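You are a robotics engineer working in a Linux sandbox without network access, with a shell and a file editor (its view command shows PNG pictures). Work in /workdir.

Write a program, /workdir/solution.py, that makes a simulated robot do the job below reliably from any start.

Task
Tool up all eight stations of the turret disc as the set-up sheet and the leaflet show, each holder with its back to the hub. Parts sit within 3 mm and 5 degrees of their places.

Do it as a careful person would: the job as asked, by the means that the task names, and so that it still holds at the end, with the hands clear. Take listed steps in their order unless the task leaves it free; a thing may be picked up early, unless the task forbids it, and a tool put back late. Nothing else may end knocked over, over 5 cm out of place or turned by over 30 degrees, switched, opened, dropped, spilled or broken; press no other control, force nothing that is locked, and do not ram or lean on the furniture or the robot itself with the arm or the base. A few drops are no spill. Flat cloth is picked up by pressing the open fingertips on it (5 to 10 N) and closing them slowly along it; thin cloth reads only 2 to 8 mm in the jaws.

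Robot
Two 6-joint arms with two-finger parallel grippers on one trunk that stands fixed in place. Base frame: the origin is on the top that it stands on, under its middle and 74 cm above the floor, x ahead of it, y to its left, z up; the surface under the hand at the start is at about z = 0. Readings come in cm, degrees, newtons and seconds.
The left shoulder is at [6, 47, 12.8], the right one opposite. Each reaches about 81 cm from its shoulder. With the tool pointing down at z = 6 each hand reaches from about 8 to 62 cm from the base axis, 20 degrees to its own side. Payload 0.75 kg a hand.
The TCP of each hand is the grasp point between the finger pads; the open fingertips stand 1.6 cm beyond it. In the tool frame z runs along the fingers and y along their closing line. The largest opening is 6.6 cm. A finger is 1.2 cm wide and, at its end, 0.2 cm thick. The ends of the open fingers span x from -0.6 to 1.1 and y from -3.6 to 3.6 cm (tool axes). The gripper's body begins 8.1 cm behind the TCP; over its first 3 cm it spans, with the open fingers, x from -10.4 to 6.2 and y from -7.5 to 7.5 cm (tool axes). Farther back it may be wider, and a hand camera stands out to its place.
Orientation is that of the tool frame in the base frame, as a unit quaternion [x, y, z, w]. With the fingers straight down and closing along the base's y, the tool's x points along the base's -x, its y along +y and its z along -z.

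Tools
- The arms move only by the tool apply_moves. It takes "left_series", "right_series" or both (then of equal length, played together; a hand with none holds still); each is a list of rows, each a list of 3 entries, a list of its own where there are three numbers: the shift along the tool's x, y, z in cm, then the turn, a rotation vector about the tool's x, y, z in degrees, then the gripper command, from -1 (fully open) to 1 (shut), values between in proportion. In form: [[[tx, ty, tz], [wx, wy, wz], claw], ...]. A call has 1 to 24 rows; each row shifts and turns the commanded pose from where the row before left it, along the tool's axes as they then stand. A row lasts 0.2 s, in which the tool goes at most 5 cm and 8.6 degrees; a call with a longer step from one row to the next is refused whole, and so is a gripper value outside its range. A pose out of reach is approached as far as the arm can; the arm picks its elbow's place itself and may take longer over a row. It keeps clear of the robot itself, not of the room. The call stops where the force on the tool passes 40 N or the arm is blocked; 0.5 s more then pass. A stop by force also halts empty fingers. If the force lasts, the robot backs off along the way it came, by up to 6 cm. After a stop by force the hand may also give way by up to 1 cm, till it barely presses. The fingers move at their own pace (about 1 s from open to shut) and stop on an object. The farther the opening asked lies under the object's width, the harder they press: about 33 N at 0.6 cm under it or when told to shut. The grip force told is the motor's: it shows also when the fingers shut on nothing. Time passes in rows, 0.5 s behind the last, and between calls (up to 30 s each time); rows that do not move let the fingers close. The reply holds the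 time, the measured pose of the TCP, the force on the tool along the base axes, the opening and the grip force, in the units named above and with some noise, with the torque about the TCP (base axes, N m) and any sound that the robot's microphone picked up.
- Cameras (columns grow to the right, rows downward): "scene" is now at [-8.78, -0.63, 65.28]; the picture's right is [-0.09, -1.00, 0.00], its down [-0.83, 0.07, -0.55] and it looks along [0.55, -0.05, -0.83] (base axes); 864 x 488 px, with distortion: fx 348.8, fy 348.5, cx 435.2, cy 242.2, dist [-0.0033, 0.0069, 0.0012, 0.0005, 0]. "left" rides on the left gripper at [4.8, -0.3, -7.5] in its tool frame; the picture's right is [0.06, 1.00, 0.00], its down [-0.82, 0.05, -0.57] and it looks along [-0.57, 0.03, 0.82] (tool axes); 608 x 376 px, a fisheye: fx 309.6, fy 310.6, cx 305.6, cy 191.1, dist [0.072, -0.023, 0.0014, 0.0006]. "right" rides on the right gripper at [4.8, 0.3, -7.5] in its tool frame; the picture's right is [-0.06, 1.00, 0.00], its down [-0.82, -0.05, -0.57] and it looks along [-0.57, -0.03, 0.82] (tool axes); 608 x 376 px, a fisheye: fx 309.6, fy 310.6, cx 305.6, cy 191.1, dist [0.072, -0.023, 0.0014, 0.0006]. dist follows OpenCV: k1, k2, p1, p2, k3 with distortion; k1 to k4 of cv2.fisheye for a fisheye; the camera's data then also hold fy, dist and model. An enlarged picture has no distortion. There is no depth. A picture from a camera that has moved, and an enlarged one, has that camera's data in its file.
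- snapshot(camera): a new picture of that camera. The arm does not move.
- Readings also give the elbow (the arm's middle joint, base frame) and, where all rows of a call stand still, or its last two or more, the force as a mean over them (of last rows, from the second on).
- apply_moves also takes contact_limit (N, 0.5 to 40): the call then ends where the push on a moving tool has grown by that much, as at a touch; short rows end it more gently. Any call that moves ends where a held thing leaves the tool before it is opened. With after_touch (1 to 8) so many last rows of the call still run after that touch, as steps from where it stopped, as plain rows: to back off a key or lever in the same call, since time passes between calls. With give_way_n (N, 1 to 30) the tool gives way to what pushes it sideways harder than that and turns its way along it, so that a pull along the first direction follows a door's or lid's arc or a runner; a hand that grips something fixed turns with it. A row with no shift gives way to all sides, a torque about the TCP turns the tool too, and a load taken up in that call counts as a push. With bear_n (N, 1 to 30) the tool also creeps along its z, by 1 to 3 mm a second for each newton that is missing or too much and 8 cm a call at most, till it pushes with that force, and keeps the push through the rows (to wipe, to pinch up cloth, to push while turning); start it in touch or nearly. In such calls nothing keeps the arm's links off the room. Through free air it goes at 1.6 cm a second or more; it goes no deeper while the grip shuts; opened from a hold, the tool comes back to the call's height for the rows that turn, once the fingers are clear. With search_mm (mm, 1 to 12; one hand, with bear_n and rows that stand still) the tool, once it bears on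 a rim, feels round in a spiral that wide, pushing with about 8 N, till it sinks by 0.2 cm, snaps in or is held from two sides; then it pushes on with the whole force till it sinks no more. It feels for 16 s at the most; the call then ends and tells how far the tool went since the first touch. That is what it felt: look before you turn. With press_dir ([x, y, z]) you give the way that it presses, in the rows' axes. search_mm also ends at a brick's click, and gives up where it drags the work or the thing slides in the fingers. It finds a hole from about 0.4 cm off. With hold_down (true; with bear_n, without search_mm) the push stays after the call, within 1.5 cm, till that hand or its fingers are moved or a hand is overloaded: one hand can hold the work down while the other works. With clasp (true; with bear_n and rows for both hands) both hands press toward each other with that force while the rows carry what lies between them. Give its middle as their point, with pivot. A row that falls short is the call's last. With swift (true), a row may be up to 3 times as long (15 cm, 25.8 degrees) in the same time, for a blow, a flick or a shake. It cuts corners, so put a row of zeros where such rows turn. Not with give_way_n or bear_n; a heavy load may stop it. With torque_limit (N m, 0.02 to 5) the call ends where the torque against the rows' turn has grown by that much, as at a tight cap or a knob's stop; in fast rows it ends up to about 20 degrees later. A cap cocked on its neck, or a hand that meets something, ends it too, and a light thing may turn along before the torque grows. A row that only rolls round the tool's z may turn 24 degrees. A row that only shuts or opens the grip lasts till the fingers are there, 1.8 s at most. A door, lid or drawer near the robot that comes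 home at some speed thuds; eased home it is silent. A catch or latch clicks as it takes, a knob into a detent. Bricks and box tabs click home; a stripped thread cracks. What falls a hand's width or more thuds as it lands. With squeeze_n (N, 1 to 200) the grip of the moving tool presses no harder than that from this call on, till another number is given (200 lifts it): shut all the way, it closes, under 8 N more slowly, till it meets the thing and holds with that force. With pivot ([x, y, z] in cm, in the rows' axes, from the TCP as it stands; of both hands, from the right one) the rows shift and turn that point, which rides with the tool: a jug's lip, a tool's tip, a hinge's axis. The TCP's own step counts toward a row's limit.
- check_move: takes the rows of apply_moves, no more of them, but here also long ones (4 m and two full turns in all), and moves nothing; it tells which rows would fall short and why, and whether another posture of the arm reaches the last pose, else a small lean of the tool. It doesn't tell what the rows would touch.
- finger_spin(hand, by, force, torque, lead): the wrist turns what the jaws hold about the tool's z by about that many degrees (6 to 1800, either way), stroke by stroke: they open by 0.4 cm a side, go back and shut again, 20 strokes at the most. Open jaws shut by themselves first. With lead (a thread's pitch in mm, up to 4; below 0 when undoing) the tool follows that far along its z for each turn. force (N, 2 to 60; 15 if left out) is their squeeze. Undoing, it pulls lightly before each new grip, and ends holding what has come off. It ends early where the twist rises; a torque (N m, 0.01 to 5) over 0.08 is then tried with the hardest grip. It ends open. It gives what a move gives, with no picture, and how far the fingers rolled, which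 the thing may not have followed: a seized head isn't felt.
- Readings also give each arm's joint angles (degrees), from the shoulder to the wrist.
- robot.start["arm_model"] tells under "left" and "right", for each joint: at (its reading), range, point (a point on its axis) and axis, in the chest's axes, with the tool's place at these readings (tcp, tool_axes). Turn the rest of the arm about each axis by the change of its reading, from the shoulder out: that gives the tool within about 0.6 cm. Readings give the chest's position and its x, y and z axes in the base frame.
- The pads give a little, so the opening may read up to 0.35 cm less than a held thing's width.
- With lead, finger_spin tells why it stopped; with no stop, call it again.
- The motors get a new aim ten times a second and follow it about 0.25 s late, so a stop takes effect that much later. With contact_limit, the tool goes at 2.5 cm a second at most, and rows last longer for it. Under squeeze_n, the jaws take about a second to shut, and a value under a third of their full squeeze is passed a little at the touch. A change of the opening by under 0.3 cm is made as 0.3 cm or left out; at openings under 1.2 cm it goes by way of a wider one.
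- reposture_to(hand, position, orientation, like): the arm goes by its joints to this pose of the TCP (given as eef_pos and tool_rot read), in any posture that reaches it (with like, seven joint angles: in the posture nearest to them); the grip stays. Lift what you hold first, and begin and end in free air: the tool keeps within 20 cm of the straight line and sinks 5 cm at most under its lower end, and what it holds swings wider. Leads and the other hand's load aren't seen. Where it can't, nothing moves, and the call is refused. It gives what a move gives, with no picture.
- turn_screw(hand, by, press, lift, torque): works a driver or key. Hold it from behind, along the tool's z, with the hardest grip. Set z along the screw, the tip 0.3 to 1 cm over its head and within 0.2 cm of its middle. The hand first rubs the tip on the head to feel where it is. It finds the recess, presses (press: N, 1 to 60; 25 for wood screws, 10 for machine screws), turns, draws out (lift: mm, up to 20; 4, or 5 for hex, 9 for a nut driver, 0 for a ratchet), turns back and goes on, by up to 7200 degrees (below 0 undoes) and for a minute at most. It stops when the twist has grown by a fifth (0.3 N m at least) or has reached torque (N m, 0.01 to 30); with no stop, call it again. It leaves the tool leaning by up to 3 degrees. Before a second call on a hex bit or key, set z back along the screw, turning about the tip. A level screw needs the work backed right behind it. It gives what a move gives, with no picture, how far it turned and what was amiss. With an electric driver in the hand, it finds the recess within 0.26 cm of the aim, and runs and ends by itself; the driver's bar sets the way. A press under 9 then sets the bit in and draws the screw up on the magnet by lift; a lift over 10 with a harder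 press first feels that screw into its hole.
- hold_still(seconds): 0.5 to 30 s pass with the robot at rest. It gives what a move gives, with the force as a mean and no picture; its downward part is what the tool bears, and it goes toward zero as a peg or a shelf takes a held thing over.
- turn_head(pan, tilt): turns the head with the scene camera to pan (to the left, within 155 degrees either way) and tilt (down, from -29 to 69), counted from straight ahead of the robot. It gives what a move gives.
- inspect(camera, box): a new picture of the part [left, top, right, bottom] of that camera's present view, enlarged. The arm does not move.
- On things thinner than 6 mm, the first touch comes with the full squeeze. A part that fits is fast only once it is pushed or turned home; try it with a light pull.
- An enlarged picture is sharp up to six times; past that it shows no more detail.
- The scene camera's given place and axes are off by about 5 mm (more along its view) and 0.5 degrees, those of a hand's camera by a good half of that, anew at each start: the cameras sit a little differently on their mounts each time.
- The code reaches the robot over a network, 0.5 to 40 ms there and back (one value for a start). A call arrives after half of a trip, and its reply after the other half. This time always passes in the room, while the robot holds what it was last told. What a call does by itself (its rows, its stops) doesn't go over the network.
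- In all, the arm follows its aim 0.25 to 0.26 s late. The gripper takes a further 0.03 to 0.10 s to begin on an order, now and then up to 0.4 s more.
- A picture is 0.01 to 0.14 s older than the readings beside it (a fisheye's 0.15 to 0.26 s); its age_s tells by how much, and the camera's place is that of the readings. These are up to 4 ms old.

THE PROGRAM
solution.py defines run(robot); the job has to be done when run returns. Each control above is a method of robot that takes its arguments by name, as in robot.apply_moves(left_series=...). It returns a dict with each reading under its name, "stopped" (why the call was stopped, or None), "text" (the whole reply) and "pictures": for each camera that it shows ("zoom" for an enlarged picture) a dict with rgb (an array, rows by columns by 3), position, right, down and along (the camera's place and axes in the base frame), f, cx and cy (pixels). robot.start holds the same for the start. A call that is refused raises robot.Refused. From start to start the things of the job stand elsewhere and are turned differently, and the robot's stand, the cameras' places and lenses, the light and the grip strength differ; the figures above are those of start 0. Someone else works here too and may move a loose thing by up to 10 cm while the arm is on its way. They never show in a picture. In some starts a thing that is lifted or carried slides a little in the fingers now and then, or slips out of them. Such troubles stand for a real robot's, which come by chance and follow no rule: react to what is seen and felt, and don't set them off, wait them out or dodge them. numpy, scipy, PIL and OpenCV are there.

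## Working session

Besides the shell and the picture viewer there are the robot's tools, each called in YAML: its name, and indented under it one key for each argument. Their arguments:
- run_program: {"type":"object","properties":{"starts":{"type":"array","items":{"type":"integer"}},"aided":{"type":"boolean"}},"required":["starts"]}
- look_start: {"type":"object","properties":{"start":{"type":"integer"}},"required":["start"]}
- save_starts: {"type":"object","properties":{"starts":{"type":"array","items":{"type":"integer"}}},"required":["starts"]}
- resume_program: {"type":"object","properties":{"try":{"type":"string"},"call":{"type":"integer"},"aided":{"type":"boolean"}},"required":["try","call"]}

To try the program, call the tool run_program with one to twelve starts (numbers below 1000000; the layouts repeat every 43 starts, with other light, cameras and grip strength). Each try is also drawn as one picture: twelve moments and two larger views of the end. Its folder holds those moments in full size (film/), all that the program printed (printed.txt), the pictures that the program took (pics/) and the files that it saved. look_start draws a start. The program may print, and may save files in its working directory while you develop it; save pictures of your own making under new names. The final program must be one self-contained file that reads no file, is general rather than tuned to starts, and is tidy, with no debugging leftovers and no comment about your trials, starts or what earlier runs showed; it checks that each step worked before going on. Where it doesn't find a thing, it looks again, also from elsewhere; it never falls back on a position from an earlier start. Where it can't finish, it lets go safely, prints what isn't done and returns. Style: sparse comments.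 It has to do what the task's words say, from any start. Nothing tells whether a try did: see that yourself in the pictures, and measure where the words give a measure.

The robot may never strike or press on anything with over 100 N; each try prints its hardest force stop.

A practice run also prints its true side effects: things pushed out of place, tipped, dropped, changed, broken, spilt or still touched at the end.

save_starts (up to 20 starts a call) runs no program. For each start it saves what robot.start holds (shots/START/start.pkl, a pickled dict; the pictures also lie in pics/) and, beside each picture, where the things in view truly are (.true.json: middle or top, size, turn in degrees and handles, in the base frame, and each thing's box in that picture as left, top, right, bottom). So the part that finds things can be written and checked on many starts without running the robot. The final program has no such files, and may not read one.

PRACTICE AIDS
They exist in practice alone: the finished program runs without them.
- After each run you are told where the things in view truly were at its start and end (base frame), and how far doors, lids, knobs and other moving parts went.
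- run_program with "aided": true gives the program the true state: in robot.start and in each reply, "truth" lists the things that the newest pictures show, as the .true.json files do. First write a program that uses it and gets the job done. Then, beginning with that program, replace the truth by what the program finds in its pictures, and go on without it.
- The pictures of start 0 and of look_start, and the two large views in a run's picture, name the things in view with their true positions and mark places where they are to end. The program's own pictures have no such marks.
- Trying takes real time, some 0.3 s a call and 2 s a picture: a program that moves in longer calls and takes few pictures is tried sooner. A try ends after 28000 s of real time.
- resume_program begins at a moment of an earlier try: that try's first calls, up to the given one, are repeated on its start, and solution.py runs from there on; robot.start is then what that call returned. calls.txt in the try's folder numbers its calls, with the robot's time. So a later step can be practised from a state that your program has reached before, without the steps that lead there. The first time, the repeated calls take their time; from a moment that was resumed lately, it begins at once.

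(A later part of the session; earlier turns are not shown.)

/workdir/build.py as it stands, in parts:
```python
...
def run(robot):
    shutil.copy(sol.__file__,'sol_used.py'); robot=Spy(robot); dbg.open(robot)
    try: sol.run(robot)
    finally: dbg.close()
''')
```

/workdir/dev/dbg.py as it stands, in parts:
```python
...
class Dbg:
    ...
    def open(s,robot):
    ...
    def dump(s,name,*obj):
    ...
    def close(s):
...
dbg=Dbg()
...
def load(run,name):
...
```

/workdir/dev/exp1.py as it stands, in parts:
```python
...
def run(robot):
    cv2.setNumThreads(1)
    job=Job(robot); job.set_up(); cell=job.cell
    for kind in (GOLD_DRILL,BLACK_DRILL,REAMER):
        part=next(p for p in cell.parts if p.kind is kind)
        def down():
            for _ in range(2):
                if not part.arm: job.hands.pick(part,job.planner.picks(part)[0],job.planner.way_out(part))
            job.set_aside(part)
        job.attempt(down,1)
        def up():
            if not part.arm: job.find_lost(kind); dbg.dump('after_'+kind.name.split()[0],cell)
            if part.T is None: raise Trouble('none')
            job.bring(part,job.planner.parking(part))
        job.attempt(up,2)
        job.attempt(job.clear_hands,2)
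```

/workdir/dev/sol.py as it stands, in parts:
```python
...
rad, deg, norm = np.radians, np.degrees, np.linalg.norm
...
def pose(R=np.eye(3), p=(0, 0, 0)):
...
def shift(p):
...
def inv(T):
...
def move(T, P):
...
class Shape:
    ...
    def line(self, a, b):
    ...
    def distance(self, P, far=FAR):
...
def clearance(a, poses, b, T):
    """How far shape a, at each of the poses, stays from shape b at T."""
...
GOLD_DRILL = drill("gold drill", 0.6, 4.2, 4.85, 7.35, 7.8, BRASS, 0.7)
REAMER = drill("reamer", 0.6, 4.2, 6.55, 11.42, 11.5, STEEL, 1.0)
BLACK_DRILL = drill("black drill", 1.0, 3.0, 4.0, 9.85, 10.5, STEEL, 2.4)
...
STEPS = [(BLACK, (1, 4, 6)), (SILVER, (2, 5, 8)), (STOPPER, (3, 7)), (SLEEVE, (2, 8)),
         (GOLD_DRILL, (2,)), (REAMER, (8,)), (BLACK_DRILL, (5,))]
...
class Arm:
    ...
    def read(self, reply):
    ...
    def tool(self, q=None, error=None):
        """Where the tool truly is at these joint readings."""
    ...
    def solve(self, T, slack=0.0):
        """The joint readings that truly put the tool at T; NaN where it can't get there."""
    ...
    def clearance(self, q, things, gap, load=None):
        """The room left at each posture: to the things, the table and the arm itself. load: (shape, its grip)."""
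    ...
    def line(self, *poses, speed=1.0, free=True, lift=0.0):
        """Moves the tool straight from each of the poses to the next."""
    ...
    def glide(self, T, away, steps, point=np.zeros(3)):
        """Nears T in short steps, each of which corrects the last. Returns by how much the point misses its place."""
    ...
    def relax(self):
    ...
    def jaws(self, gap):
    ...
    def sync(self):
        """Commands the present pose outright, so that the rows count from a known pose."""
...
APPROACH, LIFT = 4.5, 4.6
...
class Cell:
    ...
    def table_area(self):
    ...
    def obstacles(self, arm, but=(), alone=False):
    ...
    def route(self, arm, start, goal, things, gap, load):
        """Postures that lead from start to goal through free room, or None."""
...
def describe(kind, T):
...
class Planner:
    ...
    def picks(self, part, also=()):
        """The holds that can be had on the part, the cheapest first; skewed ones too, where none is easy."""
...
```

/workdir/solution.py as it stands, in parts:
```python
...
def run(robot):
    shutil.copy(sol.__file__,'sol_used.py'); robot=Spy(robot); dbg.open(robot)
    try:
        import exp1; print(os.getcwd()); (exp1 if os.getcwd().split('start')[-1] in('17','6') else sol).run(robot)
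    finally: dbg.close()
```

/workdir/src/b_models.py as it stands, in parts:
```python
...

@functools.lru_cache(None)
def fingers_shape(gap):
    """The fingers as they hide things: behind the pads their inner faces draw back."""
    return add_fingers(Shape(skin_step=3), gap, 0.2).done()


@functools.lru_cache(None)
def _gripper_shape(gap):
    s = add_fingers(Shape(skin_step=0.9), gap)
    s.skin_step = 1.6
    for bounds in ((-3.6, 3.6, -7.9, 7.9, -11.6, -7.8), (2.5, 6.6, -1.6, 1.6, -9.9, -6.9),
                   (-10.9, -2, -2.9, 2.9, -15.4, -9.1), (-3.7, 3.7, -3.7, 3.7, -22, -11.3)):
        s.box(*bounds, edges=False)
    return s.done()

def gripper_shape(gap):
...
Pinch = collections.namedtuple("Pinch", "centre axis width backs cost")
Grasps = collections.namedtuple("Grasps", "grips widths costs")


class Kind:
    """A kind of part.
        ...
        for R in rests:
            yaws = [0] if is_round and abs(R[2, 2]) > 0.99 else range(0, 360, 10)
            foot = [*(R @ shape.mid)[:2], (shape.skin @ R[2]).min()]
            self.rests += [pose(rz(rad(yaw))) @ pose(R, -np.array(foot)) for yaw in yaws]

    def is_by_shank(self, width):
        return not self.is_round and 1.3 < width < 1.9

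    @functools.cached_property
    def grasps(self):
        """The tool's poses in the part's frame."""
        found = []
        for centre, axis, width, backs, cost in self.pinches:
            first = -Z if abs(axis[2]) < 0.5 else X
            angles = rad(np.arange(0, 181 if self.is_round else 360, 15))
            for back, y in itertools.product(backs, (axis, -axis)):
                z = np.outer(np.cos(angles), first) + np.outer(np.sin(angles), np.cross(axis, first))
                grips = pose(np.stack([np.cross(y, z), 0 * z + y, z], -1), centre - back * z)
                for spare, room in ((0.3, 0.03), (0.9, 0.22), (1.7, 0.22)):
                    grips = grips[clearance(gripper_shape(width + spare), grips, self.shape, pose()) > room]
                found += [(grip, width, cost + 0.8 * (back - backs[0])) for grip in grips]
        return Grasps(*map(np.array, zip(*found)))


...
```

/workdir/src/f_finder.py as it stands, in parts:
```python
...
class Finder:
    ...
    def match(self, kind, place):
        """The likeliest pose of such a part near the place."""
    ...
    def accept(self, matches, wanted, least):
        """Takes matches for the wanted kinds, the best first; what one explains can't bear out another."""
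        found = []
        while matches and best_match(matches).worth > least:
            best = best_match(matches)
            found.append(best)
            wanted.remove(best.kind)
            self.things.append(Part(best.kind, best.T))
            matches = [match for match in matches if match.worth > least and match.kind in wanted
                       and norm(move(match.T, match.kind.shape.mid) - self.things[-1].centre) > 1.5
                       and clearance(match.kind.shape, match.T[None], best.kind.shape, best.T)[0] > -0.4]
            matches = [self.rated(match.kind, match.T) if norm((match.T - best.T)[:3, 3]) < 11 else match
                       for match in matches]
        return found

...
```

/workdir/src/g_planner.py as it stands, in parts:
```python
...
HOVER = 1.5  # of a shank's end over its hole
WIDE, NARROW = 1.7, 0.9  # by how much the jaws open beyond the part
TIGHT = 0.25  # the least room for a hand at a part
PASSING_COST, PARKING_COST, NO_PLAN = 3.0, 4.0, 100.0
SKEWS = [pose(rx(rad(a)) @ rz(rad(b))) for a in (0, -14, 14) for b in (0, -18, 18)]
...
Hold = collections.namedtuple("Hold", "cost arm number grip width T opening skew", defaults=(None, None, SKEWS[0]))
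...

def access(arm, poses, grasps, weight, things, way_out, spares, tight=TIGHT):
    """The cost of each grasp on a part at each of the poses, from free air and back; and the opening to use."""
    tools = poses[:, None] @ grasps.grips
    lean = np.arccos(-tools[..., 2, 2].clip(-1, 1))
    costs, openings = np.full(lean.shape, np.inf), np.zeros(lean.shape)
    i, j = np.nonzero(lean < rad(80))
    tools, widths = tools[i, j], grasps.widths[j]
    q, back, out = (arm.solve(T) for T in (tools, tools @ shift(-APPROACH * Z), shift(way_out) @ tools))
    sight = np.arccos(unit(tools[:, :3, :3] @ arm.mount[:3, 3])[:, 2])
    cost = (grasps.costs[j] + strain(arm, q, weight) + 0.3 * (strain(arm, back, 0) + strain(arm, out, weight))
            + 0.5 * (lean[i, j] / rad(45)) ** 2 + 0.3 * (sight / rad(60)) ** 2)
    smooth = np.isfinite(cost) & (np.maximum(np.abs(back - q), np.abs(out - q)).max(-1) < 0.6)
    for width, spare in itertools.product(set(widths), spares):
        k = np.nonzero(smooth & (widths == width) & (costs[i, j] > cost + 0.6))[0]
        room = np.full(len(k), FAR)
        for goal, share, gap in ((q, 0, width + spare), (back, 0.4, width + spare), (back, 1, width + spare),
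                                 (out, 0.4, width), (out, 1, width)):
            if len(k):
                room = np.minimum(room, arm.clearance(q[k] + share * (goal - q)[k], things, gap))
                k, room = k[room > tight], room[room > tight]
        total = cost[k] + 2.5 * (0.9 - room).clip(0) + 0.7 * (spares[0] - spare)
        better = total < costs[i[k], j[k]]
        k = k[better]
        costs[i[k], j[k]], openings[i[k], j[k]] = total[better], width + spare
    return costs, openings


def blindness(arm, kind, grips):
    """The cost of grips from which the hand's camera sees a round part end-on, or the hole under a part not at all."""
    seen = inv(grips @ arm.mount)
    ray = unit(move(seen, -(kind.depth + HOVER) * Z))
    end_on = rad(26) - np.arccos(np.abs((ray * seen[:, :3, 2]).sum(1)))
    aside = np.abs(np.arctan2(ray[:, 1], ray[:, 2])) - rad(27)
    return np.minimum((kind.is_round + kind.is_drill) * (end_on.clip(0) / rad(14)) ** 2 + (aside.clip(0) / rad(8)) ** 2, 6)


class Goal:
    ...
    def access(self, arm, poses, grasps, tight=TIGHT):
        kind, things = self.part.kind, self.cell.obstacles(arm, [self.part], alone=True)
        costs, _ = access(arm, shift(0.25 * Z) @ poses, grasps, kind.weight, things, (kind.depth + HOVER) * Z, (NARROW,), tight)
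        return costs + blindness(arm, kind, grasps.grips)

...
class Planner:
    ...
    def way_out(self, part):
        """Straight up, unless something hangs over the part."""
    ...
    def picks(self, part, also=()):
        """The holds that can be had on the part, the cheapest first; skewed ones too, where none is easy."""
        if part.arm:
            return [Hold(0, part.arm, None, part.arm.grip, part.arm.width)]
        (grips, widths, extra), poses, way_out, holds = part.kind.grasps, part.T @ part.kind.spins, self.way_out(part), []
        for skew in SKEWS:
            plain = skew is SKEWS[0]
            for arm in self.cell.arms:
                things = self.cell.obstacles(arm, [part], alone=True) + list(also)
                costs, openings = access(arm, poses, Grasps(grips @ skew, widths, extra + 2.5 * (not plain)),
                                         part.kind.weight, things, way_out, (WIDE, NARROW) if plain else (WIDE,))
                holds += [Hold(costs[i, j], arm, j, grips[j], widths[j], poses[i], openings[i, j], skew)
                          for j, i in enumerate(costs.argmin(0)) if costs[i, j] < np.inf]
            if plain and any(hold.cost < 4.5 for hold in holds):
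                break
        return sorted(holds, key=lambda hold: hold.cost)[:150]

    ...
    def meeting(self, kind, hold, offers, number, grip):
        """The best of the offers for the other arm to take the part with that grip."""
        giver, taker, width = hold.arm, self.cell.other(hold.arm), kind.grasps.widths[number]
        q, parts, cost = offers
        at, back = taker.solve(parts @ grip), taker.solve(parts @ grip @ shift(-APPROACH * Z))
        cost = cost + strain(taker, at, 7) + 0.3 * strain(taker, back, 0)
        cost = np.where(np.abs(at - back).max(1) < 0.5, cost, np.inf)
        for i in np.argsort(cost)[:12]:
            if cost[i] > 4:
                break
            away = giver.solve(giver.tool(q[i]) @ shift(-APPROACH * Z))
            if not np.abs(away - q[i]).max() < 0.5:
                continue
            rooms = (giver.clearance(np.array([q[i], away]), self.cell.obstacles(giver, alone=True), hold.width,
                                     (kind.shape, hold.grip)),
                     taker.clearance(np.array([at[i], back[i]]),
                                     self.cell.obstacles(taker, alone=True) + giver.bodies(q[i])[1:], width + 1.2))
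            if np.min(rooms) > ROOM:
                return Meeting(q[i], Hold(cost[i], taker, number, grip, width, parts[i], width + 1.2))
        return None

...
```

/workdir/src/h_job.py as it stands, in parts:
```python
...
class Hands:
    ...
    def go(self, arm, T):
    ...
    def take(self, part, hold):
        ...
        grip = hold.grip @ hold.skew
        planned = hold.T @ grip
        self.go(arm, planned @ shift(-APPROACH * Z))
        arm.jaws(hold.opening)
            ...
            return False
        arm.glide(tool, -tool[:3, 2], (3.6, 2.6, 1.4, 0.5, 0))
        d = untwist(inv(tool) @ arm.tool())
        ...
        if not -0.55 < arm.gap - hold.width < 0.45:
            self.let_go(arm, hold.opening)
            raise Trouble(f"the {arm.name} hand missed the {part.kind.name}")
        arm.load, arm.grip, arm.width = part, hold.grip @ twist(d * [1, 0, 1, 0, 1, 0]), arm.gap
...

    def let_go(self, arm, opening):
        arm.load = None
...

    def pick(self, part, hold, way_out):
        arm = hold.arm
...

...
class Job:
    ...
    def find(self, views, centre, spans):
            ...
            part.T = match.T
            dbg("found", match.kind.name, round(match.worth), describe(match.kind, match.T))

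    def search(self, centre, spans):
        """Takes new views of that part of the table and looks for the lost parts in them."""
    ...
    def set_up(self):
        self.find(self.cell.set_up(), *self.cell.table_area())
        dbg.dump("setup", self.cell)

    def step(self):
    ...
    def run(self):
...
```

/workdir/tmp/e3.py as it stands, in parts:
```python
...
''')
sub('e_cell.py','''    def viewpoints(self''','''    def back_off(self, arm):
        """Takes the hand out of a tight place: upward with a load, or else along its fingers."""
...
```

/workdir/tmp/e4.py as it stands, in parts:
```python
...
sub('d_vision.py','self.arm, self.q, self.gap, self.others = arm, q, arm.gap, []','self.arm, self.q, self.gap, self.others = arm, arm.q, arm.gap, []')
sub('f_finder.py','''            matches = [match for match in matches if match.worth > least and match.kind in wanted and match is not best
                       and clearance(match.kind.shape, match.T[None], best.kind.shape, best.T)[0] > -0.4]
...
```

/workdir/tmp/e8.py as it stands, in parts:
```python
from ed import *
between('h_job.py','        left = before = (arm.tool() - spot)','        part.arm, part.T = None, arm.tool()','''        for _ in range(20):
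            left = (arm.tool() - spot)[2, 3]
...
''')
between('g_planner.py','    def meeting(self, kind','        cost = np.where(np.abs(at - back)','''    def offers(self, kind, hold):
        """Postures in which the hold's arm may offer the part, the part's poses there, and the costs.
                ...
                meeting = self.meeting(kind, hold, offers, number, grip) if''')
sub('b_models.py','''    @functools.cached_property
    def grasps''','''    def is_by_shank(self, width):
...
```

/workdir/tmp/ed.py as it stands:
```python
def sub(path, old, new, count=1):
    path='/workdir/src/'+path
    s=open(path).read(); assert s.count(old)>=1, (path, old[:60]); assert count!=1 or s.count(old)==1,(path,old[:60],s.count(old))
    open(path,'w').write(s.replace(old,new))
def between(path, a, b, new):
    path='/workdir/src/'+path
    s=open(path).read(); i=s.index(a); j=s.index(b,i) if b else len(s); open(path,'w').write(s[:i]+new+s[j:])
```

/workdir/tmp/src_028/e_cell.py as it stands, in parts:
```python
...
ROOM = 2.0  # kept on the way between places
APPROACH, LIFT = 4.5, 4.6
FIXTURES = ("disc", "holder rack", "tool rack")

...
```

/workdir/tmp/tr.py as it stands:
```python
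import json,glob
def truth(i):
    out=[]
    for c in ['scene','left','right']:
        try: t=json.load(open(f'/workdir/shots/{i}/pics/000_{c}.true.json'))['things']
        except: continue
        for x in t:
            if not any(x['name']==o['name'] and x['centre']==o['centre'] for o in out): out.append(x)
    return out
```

```bash
cd /workdir; python3 build.py; cd dev; cat data.py; cat > t_way.py <<'EOF'
from data import *
import dbg as D
cell,=D.load('../runs/029_start3','setup')
arm=cell.arms[1]; left=cell.arms[0]
left.q=rad([10,-38,105,0,75,0]); 
part=[p for p in cell.parts if p.kind is REAMER][0]
pl=Planner(cell)
for h in pl.picks(part)[:6]:
    T=h.T@h.grip@shift(-APPROACH*Z); q=arm.solve(T)
    print(h.arm.name,round(h.cost,2),deg(q).round(),(inv(part.T)@h.T@h.grip)[:3,3].round(2),[ (g,arm.clearance(q[None],cell.obstacles(arm),g).round(2)) for g in (1,2.1,2.9)])
    start=rad([10*-1,-38,105,0,75,0])
    for g in (1,2.1,2.9,3.9): print('   ',g,cell.route(arm,start,q,cell.obstacles(arm),g,None) is not None)
EOF
OPENBLAS_NUM_THREADS=1 python3 t_way.py; tmp=1; ../tmp/lg 029_start3 '.' 200 | grep -B25 -m1 'PLAN reamer'
```

```text
import sys,glob; sys.path.insert(0,'../tmp')
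from dbg import load,dbg
from tr import truth
from mont import mont
import cv2, numpy as np, sol
from sol import *
RUNS=[r for r in sorted(glob.glob('../runs/01[34]_start*')) if glob.glob(r+'/setup.pkl')]
def num(r): return int(r.split('start')[1])
def stands(cell,views,sv):
    disc=cell.fixed['disc'].T
    for side,name in ((1,'leaflet'),(-1,'sheet')):
        poses=[flat(disc[0,3]+28,disc[1,3]+26*side,rad(a)) for a in range(-10,11,2)]
        use=[v for v in sv+views if v.arm.side==side]
        f=search(use,STAND,poses,grid(8,12,0.4),cell.scene(),0.15)
        cell.fixed[name]=Thing(STAND,Fit(use,STAND,f[0][1],[1,1,.1,.005,.005,.05],cell.scene(),reaches=(8,5,3)).T)
[897 c723 p126] see host 0.65 84 d[-0.01 0.03 -0.][0. -0. -0.]
[899 c724 p126] glide 1 [0.02 0.08 -0.05] [0.27 0.13 0.36]
[900 c725 p126] glide 0.65 [0.04 -0.05 -0.03] [-0.01 -0.03 -0.16]
[900 c726 p126] glide 0.3 [0.01 -0.01 0.06] [-0.01 -0.03 -0.15]
[901 c727 p126] glide 0 [-0.05 0. -0.01] [-0.22 -0.06 0.]
[902 c728 p126] slide 0 1 [-0.01 -0.03 3.89] [0.1 0.22 -0.] [1.9 1.3 2.]
[904 c729 p126] slide 0 1 [-0.06 -0.07 3.11] [-0.02 0.33 0.05] [2. 1.7 2.8]
[905 c730 p126] slide 0 1 [-0.05 -0.03 2.5] [0.21 0.36 0.05] [-0.6 0.1 2.3]
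[906 c731 p126] slide 0 1 [-0.01 0.04 1.83] [0.1 0.23 -0.01] [0. 0.7 2.5]
[907 c732 p126] slide 0 1 [-0.06 -0.05 1.11] [0.22 0.26 0.01] [0.7 1.4 2.9]
[908 c733 p126] slide 0 1 [-0.07 -0.08 0.36] [0.12 0.38 0.28] [1.1 1. 2.2]
[909 c734 p126] slide 0 1 [-0.03 -0.1 0.19] [0.12 0.26 0.18] [1.8 2.4 9.6]
[910 c735 p126] slide 4 1 [0. -0.05 0.17] [0.25 0.04 0.07] [-0.4 -0.7 10.9]
[911 c736 p126] slide 8 1 [0.07 0. 0.15] [0.37 -0.06 0.06] [0.3 -1.5 12.1]
[911 c736 p126] push (0, 0) -0.05
[911 c737 p127] see held 0.63 21 d[-0.09 0.01 0.09][0.1 -0.1 -0.1] 0.4 true gold [30.2, -11.8, 11.5] y74.0 t2
[911 c738 p128] see place 0.8 74 d[-0.1 0.01 -0.04][-0. -0.2 0.]
[911 c738 p128] see host 0.59 111 d[0. -0.03 -0.01][-0.1 0.1 -0.1]
[911 c738 p128] see host 0.71 45 d[0. 0.04 -0.01][-0. -0. -0.]
[911 c738 p128] in hole 0.11 0.4
[917 c744 p129] see place 0.79 82 d[-0.08 0. 0.][0. -0.3 0.1]
[917 c744 p129] see host 0.63 130 d[-0. -0.02 -0.02][-0. 0. -0.2]
[917 c744 p129] see host 0.74 77 d[0.05 0.03 -0.03][0. 0. -0.]
[917 c744 p129] seat 0.6 70 d[0. -0.01 0.12][0.1 0.1 -0.] true gold [30.2, -11.9, 11.5] y75.0 t0
[917 c744 p129] costs [8] [[0.9]]
[917 c744 p129] PLAN reamer 8 at [36.7 -39.2 6.1], ln 0, yaw 0 cost 0.9 right w1.2 lean15 c0.4Traceback (most recent call last):
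  File "/workdir/dev/t_way.py", line 6, in <module>
    part=[p for p in cell.parts if p.kind is REAMER][0]
         ~~~~~~~~~~~~~~~~~~~~~~~~~~~~~~~~~~~~~~~~~~~^^^
IndexError: list index out of range
```

```bash
cd /workdir/dev; cat >> data.py <<'EOF'
def cell_of(run,name='setup'):
    import dbg as D
    cell=D.load('../runs/'+run,name)[0]
    kinds={k.name:k for k,_ in STEPS}
    for p in cell.parts: p.kind=kinds[p.kind.name]; p.shape=p.kind.shape
    return cell
EOF
sed -i "s#^cell,=D.load.*#cell=cell_of('029_start3')#" t_way.py; OPENBLAS_NUM_THREADS=1 python3 t_way.py
```

```text
right 0.1 [  25.   -7.  123.  -14.   59. -100.] [-0.05  0.05  2.19] [(1, array([-0.01])), (2.1, array([0.26])), (2.9, array([0.3]))]
    1 False
    2.1 False
    2.9 False
    3.9 False
right 0.1 [ 14.  -3. 116.   2.  66.  76.] [ 0.  -0.   2.2] [(1, array([-0.05])), (2.1, array([0.2])), (2.9, array([0.24]))]
    1 False
    2.1 False
    2.9 False
    3.9 False
right 0.1 [ 14.  -3. 116.   2.  66.  76.] [ 0.  -0.   2.2] [(1, array([-0.05])), (2.1, array([0.2])), (2.9, array([0.24]))]
    1 False
    2.1 False
    2.9 False
    3.9 False
right 0.23 [ 36.  -8. 128. -33.  58. -78.] [-0.11  0.11  2.16] [(1, array([0.13])), (2.1, array([0.15])), (2.9, array([0.19]))]
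    1 False
    2.1 False
    2.9 False
    3.9 False
right 0.25 [ 25.  -7. 123. -14.  59.  80.] [-0.05  0.05  2.19] [(1, array([-0.01])), (2.1, array([0.26])), (2.9, array([0.3]))]
    1 False
    2.1 False
    2.9 False
    3.9 False
right 0.26 [  25.   -8.  121.  -14.   61. -101.] [-0.05  0.05  3.29] [(1, array([-0.])), (2.1, array([0.13])), (2.9, array([0.16]))]
    1 True
    2.1 True
    2.9 False
    3.9 False
```

```bash
cd /workdir; tmp/lg 029_start19 'PLAN\|TROUBLE\|costs\|found' 200 | tail -50; cat dev/t_why.py
```

```text
[145 c116 p34] found black drill 21 at [32.7 -30.2 5.7], ln 1, yaw 0
[145 c116 p34] found gold drill 9 at [25.6 -24.2 4.3], ln 1, yaw -0
[145 c116 p34] found reamer 7 at [32.8 -24.2 6.1], ln 1, yaw -0
[145 c116 p34] found BLK 53 at [13.4 13.6 1.7], ln 91, yaw 77
[145 c116 p34] found SLV 46 at [44.6 34.5 3.4], ln 0, yaw 157
[145 c116 p34] found BLK 44 at [30.5 33. 3.7], ln 6, yaw -90
[145 c116 p34] found BLK 42 at [47.4 41.5 3.9], ln 89, yaw 172
[145 c116 p34] found SLV 41 at [30.3 44. 4.], ln 1, yaw -90
[145 c116 p34] found red stopper 25 at [17.2 -14. 2.2], ln 0, yaw 0
[145 c116 p34] found brass sleeve 25 at [43.2 -22.9 1.8], ln 1, yaw -1
[145 c116 p34] found brass sleeve 23 at [8.2 -0.5 1.9], ln 0, yaw 0
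[145 c116 p34] found red stopper 20 at [21.1 -29.9 2.2], ln 0, yaw -0
[145 c116 p34] found SLV 20 at [47.7 41.6 2.3], ln 89, yaw 147
[145 c116 p34] costs [1, 4, 6] [[15.0, 14.8, 15.0], [1.4, 1.8, 1.4], [13.7, 14.2, 13.7]]
[145 c116 p34] PLAN BLK 1 at [30.5 33. 3.7], ln 6, yaw -90 cost 1.4 left w3.6 lean14 c0.7
[195 c134 p36] PLAN BLK 1 at [30.4 33.1 8.], ln 4, yaw -90 cost 0.1 left
[222 c163 p41] costs [4, 6] [[15.5, 15.6], [14.2, 13.7]]
[222 c163 p41] PLAN BLK 6 at [47.4 41.5 3.9], ln 89, yaw 172 cost 13.7 left w1.2 lean16 c3.3 > right w3.0 lean87 c0.8
[253 c176 p43] PLAN BLK 6 at [47.4 41.5 7.5], ln 89, yaw -144 cost 10.4 left > right w3.0 lean87 c0.8
[270 c187 p45] PLAN BLK 6 at [21.1 -7.2 22.], ln 81, yaw 72 cost 11.0 left > right w3.0 lean91 c1.4
[308 c216 p48] PLAN BLK 6 at [35.4 3.1 26.6], ln 108, yaw 73 cost 4.0 right > left w3.6 lean60 c0.4
[338 c241 p51] PLAN BLK 6 at [12.9 -4.6 11.3], ln 60, yaw 101 cost 0.8 left
[361 c265 p56] costs [4] [[15.5]]
[361 c265 p56] PLAN BLK 4 at [13.4 13.6 1.7], ln 91, yaw 77 cost 15.5 left w4.4 lean1 c5.5 > right w3.0 lean80 c0.1
[378 c275 p57] TROUBLE something is in the way of the left hand
[382 c278 p57] costs [4] [[15.9]]
[382 c278 p57] PLAN BLK 4 at [13.5 13.8 1.6], ln 90, yaw 77 cost 15.9 left w4.4 lean0 c5.6 > right w3.0 lean86 c0.5
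[403 c289 p58] TROUBLE something is in the way of the left hand
[407 c292 p58] costs [4] [[16.0]]
[407 c292 p58] PLAN BLK 4 at [13.4 13.7 1.6], ln 91, yaw 77 cost 16.0 left w4.4 lean1 c6.1 > right w3.0 lean80 c0.1
[428 c303 p59] TROUBLE something is in the way of the left hand
[432 c306 p59] costs [4] [[16.5]]
[432 c306 p59] PLAN BLK 4 at [13.5 13.5 1.6], ln 90, yaw 77 cost 16.5 left w4.4 lean1 c6.2 > right w3.0 lean86 c0.5
[453 c317 p60] TROUBLE something is in the way of the left hand
[457 c320 p60] costs [4] [[19.5]]
[457 c320 p60] PLAN BLK 4 at [13.5 13.4 1.6], ln 91, yaw 76 cost 19.5 left w4.4 lean1 c9.5 > right w3.0 lean80 c0.1
[478 c331 p61] TROUBLE something is in the way of the left hand
[482 c334 p61] costs [4] [[19.9]]
[482 c334 p61] PLAN BLK 4 at [13.6 13.2 1.6], ln 90, yaw 76 cost 19.9 left w4.4 lean1 c9.6 > right w3.0 lean86 c0.5
[503 c345 p62] TROUBLE something is in the way of the left hand
[507 c348 p62] costs [4] [[23.0]]
[507 c348 p62] PLAN BLK 4 at [13.5 12.9 1.5], ln 91, yaw 76 cost 23.0 left w4.4 lean1 c13.0 > right w3.0 lean80 c0.1
[528 c359 p63] TROUBLE something is in the way of the left hand
[532 c362 p63] costs [4] [[24.2]]
[532 c362 p63] PLAN BLK 4 at [13.7 12.7 1.5], ln 90, yaw 75 cost 24.2 left w4.4 lean1 c13.8 > right w3.0 lean86 c0.5
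[553 c373 p64] TROUBLE something is in the way of the left hand
from t_plan import *
def why(cell,part,arm,top=4):
    pl=Planner(cell); g=part.kind.grasps; wo=pl.way_out(part)
    tools=((part.T@part.kind.spins)[:,None]@g.grips).reshape(-1,4,4); W=np.tile(g.widths,len(part.kind.spins))
    things=cell.obstacles(arm,[part],alone=True); names={id(v):k for k,v in cell.fixed.items()}
    lim=arm.limits.copy(); arm.limits=lim+rad(40)*np.array([-1,1])
    q=arm.solve(tools); qb=arm.solve(tools@shift(-APPROACH*Z)); qo=arm.solve(shift(wo)@tools)
    rows=[]
    for i in np.nonzero(~np.isnan(q[:,0]+qb[:,0]+qo[:,0])&(tools[:,2,2]<0))[0]:
        Q=np.array([q[i],qb[i],qo[i]]); over=deg(np.maximum(lim[:,0]-Q,Q-lim[:,1]).max(0)).clip(0)
        rooms={'self':arm.clearance(Q,[],W[i]+.9).min()}
        for t in things:
            c=clearance(gripper_shape(W[i]+.9),arm.tool(Q),t.shape,t.T).min()
            if c<0.5: rooms[names.get(id(t),getattr(getattr(t,'kind',None),'name','other'))]=c
        bad=over.sum()/5+sum(max(0,0.25-r) for r in rooms.values())
        rows.append((bad,f"w{W[i]} lean {deg(np.arccos(-tools[i,2,2])):.0f} q {deg(q[i]).round()} over {over.round()} "+str({k:round(float(v),1) for k,v in rooms.items()})))
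    arm.limits=lim
    for b,s in sorted(rows)[:top]: print(f'  {b:.1f}',s)
if __name__=='__main__':
  for n in map(int,sys.argv[1:]):
    cell=world(n); pl=Planner(cell)
    for p in cell.parts:
        if not pl.picks(p):
            print(n,p.kind.name,describe(p.kind,p.T)); why(cell,p,cell.arms[int(p.centre[1]<0)],5)
```

```bash
cd /workdir; tmp/lg 029_start19 'match\|survey' 200 | head -60; python3 - <<'EOF'
import sys; sys.path.insert(0,'tmp')
from tr import truth
for t in truth(19): print(t['name'],t['centre'],t['yaw'],t['tilt'])
EOF
```

```text
[46 c29 p7] survey left 282 [156 168 24]
[49 c32 p8] survey left 223 [110 153 85]
[53 c35 p9] survey left 176 [81 133 134]
[55 c38 p10] survey left 108 [66 113 169]
[58 c41 p11] survey left 108 [41 102 205]
[60 c44 p12] survey left 86 [35 74 239]
[62 c47 p13] survey left 49 [29 67 252]
[65 c50 p14] survey left 46 [23 59 266]
[68 c53 p15] survey left 41 [19 55 274]
[114 c84 p24] survey right 311 [151 180 16]
[116 c87 p25] survey right 194 [131 130 86]
[119 c90 p26] survey right 190 [94 130 123]
[122 c93 p27] survey right 136 [61 127 159]
[124 c96 p28] survey right 126 [35 128 184]
[126 c99 p29] survey right 69 [28 110 209]
[129 c102 p30] survey right 61 [23 92 232]
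[132 c105 p31] survey right 51 [23 54 270]
[135 c108 p32] survey right 33 [20 51 276]
[145 c116 p34] match BLK [48.61 42.09] 3 42.4 at [47.4 41.5 3.8], ln 89, yaw 173
[145 c116 p34] match SLV [48.61 42.09] 3 29.5 at [47.7 41.6 2.2], ln 89, yaw 140
[145 c116 p34] match BLK [14.31 11.99] 3 52.9 at [13.4 13.6 1.7], ln 91, yaw 78
[145 c116 p34] match SLV [14.31 11.99] 3 22.3 at [13.4 12. 1.8], ln 90, yaw 76
[145 c116 p34] match BLK [43.71 35.09] 3 28.2 at [43. 35.2 3.8], ln 3, yaw 158
[145 c116 p34] match SLV [43.71 35.09] 3 46.1 at [44.6 34.5 3.4], ln 0, yaw 157
[145 c116 p34] match BLK [30.41 43.49] 3 24.3 at [30.3 42.4 7.2], ln 180, yaw -90
[145 c116 p34] match SLV [30.41 43.49] 3 39.7 at [30.3 44. 4.], ln 0, yaw -90
[145 c116 p34] match BLK [30.41 34.39] 2 40.6 at [30.3 32.9 3.6], ln 2, yaw -90
[145 c116 p34] match SLV [30.41 34.39] 2 26.4 at [30.5 33.6 5.9], ln 84, yaw -104
[145 c116 p34] match BLK [6.61 33.69] 1 13.2 at [4.4 33. 2.5], ln 10, yaw -179
[145 c116 p34] match SLV [6.61 33.69] 1 14.7 at [5.7 33. 3.2], ln 0, yaw 1
[145 c116 p34] match BLK [15.71 15.49] 3 53.1 at [13.4 13.6 1.7], ln 91, yaw 77
[145 c116 p34] match SLV [15.71 15.49] 3 16.5 at [15.6 13.4 1.8], ln 90, yaw -12
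[145 c116 p34] match BLK [28.31 -2.01] 3 0 at [29.7 -1.1 2.9], ln 180, yaw 177
[145 c116 p34] match SLV [28.31 -2.01] 3 0 at [29.9 -3.8 3.2], ln 0, yaw 180
[145 c116 p34] match BLK [58.41 -47.51] 2 -6.3 at [62.1 -50.8 4.], ln 171, yaw 149
[145 c116 p34] match SLV [58.41 -47.51] 2 -11.8 at [60.9 -47.2 2.], ln 97, yaw -69
[145 c116 p34] match BLK [36.01 -2.01] 3 0.5 at [35. -0.8 1.8], ln 90, yaw -169
[145 c116 p34] match SLV [36.01 -2.01] 3 0 at [34. -3.7 3.2], ln 0, yaw 0
[145 c116 p34] match BLK [3.81 31.59] 1 11.2 at [3.1 32.5 3.8], ln 91, yaw -1
[145 c116 p34] match SLV [3.81 31.59] 1 11.7 at [2.8 32.5 2.2], ln 91, yaw 179
[145 c116 p34] match BLK [10.11 34.39] 2 7.9 at [7.9 33.1 3.2], ln 19, yaw 3
[145 c116 p34] match SLV [10.11 34.39] 2 10.2 at [6.2 33.1 3.5], ln 3, yaw 1
[145 c116 p34] match BLK [12.21 9.19] 3 23.9 at [12.7 10.4 1.8], ln 91, yaw -102
[145 c116 p34] match SLV [12.21 9.19] 3 19.5 at [12.7 11.5 1.2], ln 83, yaw -91
[145 c116 p34] match BLK [30.41 30.89] 2 44.1 at [30.5 33. 3.7], ln 6, yaw -90
[145 c116 p34] match SLV [30.41 30.89] 2 25.9 at [30.5 33.3 5.8], ln 90, yaw -150
[145 c116 p34] match BLK [47.21 34.39] 3 27.6 at [46. 34. 3.7], ln 3, yaw -22
[145 c116 p34] match SLV [47.21 34.39] 3 45.7 at [44.6 34.5 3.4], ln 0, yaw 158
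[145 c116 p34] match red stopper [21.31 -30.01] 3 20.5 at [21.1 -29.9 2.2], ln 0, yaw -0
[145 c116 p34] match red stopper [17.11 -13.91] 3 25.3 at [17.2 -14. 2.2], ln 0, yaw 0
[145 c116 p34] match red stopper [31.81 9.89] 3 3.6 at [32.5 10.1 8.4], ln 86, yaw 30
[145 c116 p34] match red stopper [54.91 2.19] 3 0 at [57.3 0.7 1.4], ln 86, yaw 120
[145 c116 p34] match brass sleeve [43.01 -23.01] 3 24.6 at [43.2 -22.9 1.8], ln 1, yaw -1
[145 c116 p34] match brass sleeve [8.01 -0.61] 3 23.3 at [8.2 -0.5 1.9], ln 0, yaw 0
[145 c116 p34] match brass sleeve [11.51 4.99] 3 2.1 at [9. 1.3 2.9], ln 18, yaw -1
[145 c116 p34] match brass sleeve [10.81 -6.91] 3 -3.6 at [7. -3.6 1.5], ln 101, yaw -145
[145 c116 p34] match brass sleeve [10.81 1.49] 3 23.0 at [8.2 -0.5 1.9], ln 0, yaw 0
[145 c116 p34] match brass sleeve [39.51 -23.01] 3 3.7 at [42.8 -23.2 2.2], ln 94, yaw -130
black turning holder [13.1, 13.8, 1.8] 77.0 90
black turning holder [30.0, 33.0, 3.6] -90.0 0
black turning holder [47.1, 41.6, 3.8] -150.0 90
silver boring holder [5.7, 33.1, 3.3] 1.0 0
silver boring holder [30.0, 44.1, 3.9] -90.0 0
silver boring holder [44.3, 34.5, 3.3] 158.0 0
red station stopper [17.2, -13.8, 2.4] 120.0 0
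red station stopper [21.0, -29.7, 2.4] -131.0 0
brass sleeve [8.1, -0.2, 1.9] 148.0 0
brass sleeve [42.9, -22.8, 1.9] 67.0 0
gold spot drill [25.5, -24.0, 4.3] -90.0 0
long reamer [32.5, -24.0, 6.2] -90.0 0
thick black drill [32.5, -30.0, 5.7] -90.0 0
set-up sheet [62.0, -14.0, 13.3] -90.0 0
```

```bash
cd /workdir/tmp; rm -rf src_029; cp -r ../src src_029; cat > e1.py <<'EOF'
from ed import *
sub('b_models.py','''Grasps = collections.namedtuple("Grasps", "grips widths costs")
''','''Grasps = collections.namedtuple("Grasps", "grips widths costs")
WIDE, NARROW = 1.7, 0.9  # by how much the jaws open beyond the part
APPROACH, LIFT = 4.5, 4.6
''')
sub('b_models.py','''    @functools.cached_property
    def grasps(self):''','''    def stroke(self, grips):
        """How far behind each grip the hand is clear of the part."""
        P = move(inv(grips), self.shape.skin)
        return np.maximum(APPROACH, 2.3 - np.where(np.abs(P[..., 0]) < 1.5, P[..., 2], 0).min(-1))

    def backed(self, grips):
        """The step back from each grip by its stroke."""
        return shift(-self.stroke(grips)[..., None] * Z)

    @functools.cached_property
    def grasps(self):''')
sub('b_models.py','((0.3, 0.03), (0.9, 0.22), (1.7, 0.22))','((0.3, 0.03), (NARROW, 0.22), (WIDE, 0.22))')
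sub('e_cell.py','APPROACH, LIFT = 4.5, 4.6\n','')
sub('g_planner.py','WIDE, NARROW = 1.7, 0.9  # by how much the jaws open beyond the part\n','')
sub('g_planner.py','TIGHT = 0.25  # the least room for a hand at a part','TIGHT = 0.12  # the least room for a hand at a part')
sub('g_planner.py','def access(arm, poses, grasps, weight, things, way_out, spares, tight=TIGHT):','def access(arm, kind, poses, grasps, things, way_out, spares, tight=TIGHT):')
sub('g_planner.py','''    i, j = np.nonzero(lean < rad(80))
    tools, widths = tools[i, j], grasps.widths[j]
    q, back, out = (arm.solve(T) for T in (tools, tools @ shift(-APPROACH * Z), shift(way_out) @ tools))''','''    i, j = np.nonzero((lean < rad(80)) & np.isfinite(grasps.costs))
    tools, widths, weight = tools[i, j], grasps.widths[j], kind.weight
    q, back, out = (arm.solve(T) for T in (tools, tools @ kind.backed(grasps.grips)[j], shift(way_out) @ tools))''')
sub('g_planner.py','total = cost[k] + 2.5 * (0.9 - room).clip(0) + 0.7','total = cost[k] + 2.5 * (0.9 - room).clip(0) + 15 * (0.25 - room).clip(0) + 0.7')
sub('g_planner.py','''def blindness(''','''@functools.lru_cache(None)
def skewed_grasps(kind):
    """For each skew but the first, the grasps with the hand turned so; inf where the open fingers would meet the part."""
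    grips, widths, costs = kind.grasps
    found = []
    for skew in SKEWS[1:]:
        room = np.zeros(len(grips))
        for width in set(widths):
            room[widths == width] = clearance(gripper_shape(width + WIDE), grips[widths == width] @ skew, kind.shape, pose())
        found.append(Grasps(grips @ skew, widths, np.where(room > 0.2, costs + 2.5, np.inf)))
    return found


def blindness(''')
sub('g_planner.py','access(arm, shift(0.25 * Z) @ poses, grasps, kind.weight, things,','access(arm, kind, shift(0.25 * Z) @ poses, grasps, things,')
between('g_planner.py','        (grips, widths, extra), poses, way_out','        return sorted(holds','''        kind, poses, way_out = part.kind, part.T @ part.kind.spins, self.way_out(part)

        def holds_with(grasps, skew, spares):
            for arm in self.cell.arms:
                things = self.cell.obstacles(arm, [part], alone=True) + list(also)
                costs, openings = access(arm, kind, poses, grasps, things, way_out, spares)
                yield from (Hold(costs[i, j], arm, j, kind.grasps.grips[j], grasps.widths[j], poses[i], openings[i, j], skew)
                            for j, i in enumerate(costs.argmin(0)) if costs[i, j] < np.inf)

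        holds = list(holds_with(kind.grasps, SKEWS[0], (WIDE, NARROW)))
        if not any(hold.cost < 4.5 for hold in holds):
            for grasps, skew in zip(skewed_grasps(kind), SKEWS[1:]):
                holds += holds_with(grasps, skew, (WIDE,))
''')
sub('g_planner.py','taker.solve(parts @ grip @ shift(-APPROACH * Z))','taker.solve(parts @ grip @ kind.backed(grip))')
sub('g_planner.py','giver.solve(giver.tool(q[i]) @ shift(-APPROACH * Z))','giver.solve(giver.tool(q[i]) @ kind.backed(hold.grip))')
sub('h_job.py','self.go(arm, planned @ shift(-APPROACH * Z))','self.go(arm, planned @ part.kind.backed(grip))')
sub('h_job.py','arm.glide(tool, -tool[:3, 2], (3.6, 2.6, 1.4, 0.5, 0))','arm.glide(tool, -tool[:3, 2], (*np.arange(part.kind.stroke(grip) - 0.9, 3.2, -1.6), 2.6, 1.4, 0.5, 0))')
sub('h_job.py','''            self.let_go(arm, hold.opening)
''','''            self.let_go(arm, hold.opening, part.kind.stroke(grip))
''')
between('h_job.py','    def let_go(','    def pick(','''    def let_go(self, arm, opening, stroke=None):
        stroke, arm.load = stroke or arm.load.kind.stroke(arm.grip), None
        arm.relax()
        arm.jaws(opening)
        T = arm.tool()
        for back in (1.5, stroke):
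            arm.line(T @ shift(-back * Z), speed=1.5, free=back == stroke)
        arm.sync()

''')
sub('f_finder.py','''                       and norm(move(match.T, match.kind.shape.mid) - self.things[-1].centre) > 1.5
''','''                       and best.kind.shape.distance(move(inv(best.T) @ match.T, match.kind.balance[None]))[0] > 0.3
''')
EOF
python3 e1.py; cd ..; python3 build.py lib; cd dev; cat > t_x.py <<'EOF'
from data import *
for k,_ in STEPS:
    g=k.grasps; s=k.stroke(g.grips); print(k.name,len(s),np.percentile(s,[0,50,75,90,100]).round(1),[int(np.isfinite(x.costs).sum()) for x in skewed_grasps(k)])
    print('   ',{w:s[g.widths==w].max().round(1) for w in set(g.widths)})
EOF
OPENBLAS_NUM_THREADS=1 python3 t_x.py; OPENBLAS_NUM_THREADS=1 python3 t_plan.py v 19 | cut -c1-200 | tail -30
```

```text
black holder 671 [4.5 4.5 4.5 4.5 7.4] [512, 512, 508, 242, 242, 508, 242, 242]
    {np.float64(1.17): np.float64(4.5), np.float64(1.6): np.float64(4.5), np.float64(3.05): np.float64(5.0), np.float64(3.56): np.float64(7.4), np.float64(4.36): np.float64(4.5)}
silver holder 701 [4.5 4.5 4.5 4.5 6.6] [527, 527, 600, 204, 209, 600, 209, 204]
    {np.float64(3.6): np.float64(4.5), np.float64(1.6): np.float64(4.5), np.float64(3.58): np.float64(6.5), np.float64(4.48): np.float64(6.6)}
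red stopper 106 [4.5 4.5 4.5 5.3 5.8] [99, 99, 100, 94, 93, 100, 93, 94]
    {np.float64(1.6): np.float64(4.5), np.float64(3.0): np.float64(5.8)}
brass sleeve 104 [4.5 4.5 4.5 4.6 5.1] [92, 92, 100, 90, 91, 100, 91, 90]
    {np.float64(1.98): np.float64(4.5), np.float64(2.7): np.float64(5.1)}
gold drill 146 [4.5 4.5 4.6 7.1 8.5] [135, 135, 114, 91, 90, 114, 90, 91]
    {np.float64(1.2): np.float64(8.5)}
reamer 248 [4.5 4.5 4.7 7.2 9.5] [188, 188, 156, 133, 121, 156, 121, 133]
    {np.float64(1.2): np.float64(9.5)}
black drill 276 [4.5 4.5 4.8 6.8 9.1] [228, 228, 217, 180, 178, 217, 178, 180]
    {np.float64(2.0): np.float64(9.1)}
  costs [1, 4, 6] [[14.4, 14.7, 14.4], [1.4, 1.8, 1.4], [17.3, 18.4, 17.3]]
  costs [4, 6] [[17.5, 17.1], [18.6, 17.6]]
  costs [6] [[17.6]]
  costs [2, 5, 8] [[5.6, 5.6, 5.6], [1.2, 1.2, 1.2], [2.0, 3.4, 1.9]]
  costs [2, 8] [[5.6, 5.6], [2.0, 1.9]]
  costs [2] [[5.6]]
  costs [3, 7] [[1.9, 3.0], [2.6, 9.6]]
  costs [7] [[3.0]]
  costs [2, 8] [[5.0, 5.0], [2.4, 4.3]]
  costs [8] [[5.0]]
  costs [2] [[0.9]]
  costs [8] [[4.1]]
  costs [5] [[2.9]]
19 [32. 10.] 67s 1:1 4:18(l3.0>r1.2)S 6:18(l1.6>r4.4) | 5:1 8:2 2:6S | 3:3 7:3 | 2:2 8:5 | 2:1 | 8:4 | 5:3 |
```

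```bash
cd /workdir; python3 - <<'EOF'
s=open('build.py').read()
s=s.replace("""    try: sol.run(robot)
    finally: dbg.close()
''')""","""    import exp1
    try: (exp1 if os.getcwd().split('start')[-1] in %r else sol).run(robot)
    finally: dbg.close()
'''%[a for a in sys.argv if a.isdigit()])""")
open('build.py','w').write(s)
s=open('dev/exp1.py').read().replace('(GOLD_DRILL,BLACK_DRILL,REAMER)','(REAMER,REAMER,GOLD_DRILL)').replace("'after_'+kind.name.split()[0]","'after_%d'%dbg.pics")
open('dev/exp1.py','w').write(s)
EOF
cd tmp; python3 - <<'EOF'
from ed import *
sub('h_job.py','''        self.find(self.cell.set_up(), *self.cell.table_area())
        dbg.dump("setup", self.cell)
''','''        self.find(self.cell.set_up(), *self.cell.table_area())
''')
sub('h_job.py','''            dbg("found", match.kind.name, round(match.worth), describe(match.kind, match.T))
''','''            dbg("found", match.kind.name, round(match.worth), describe(match.kind, match.T))
        dbg.dump("setup" if len(lost) == 13 else f"find{dbg.pics}", self.cell, views)
''')
EOF
cd ..; python3 build.py 17; cat solution.py
```

```text
import os,sys,shutil; os.environ['OPENBLAS_NUM_THREADS']='1'; sys.path.insert(0,'/workdir/dev')
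import sol
from dbg import dbg,Spy
def run(robot):
    shutil.copy(sol.__file__,'sol_used.py'); robot=Spy(robot); dbg.open(robot)
    import exp1
    try: (exp1 if os.getcwd().split('start')[-1] in ['17'] else sol).run(robot)
    finally: dbg.close()
```

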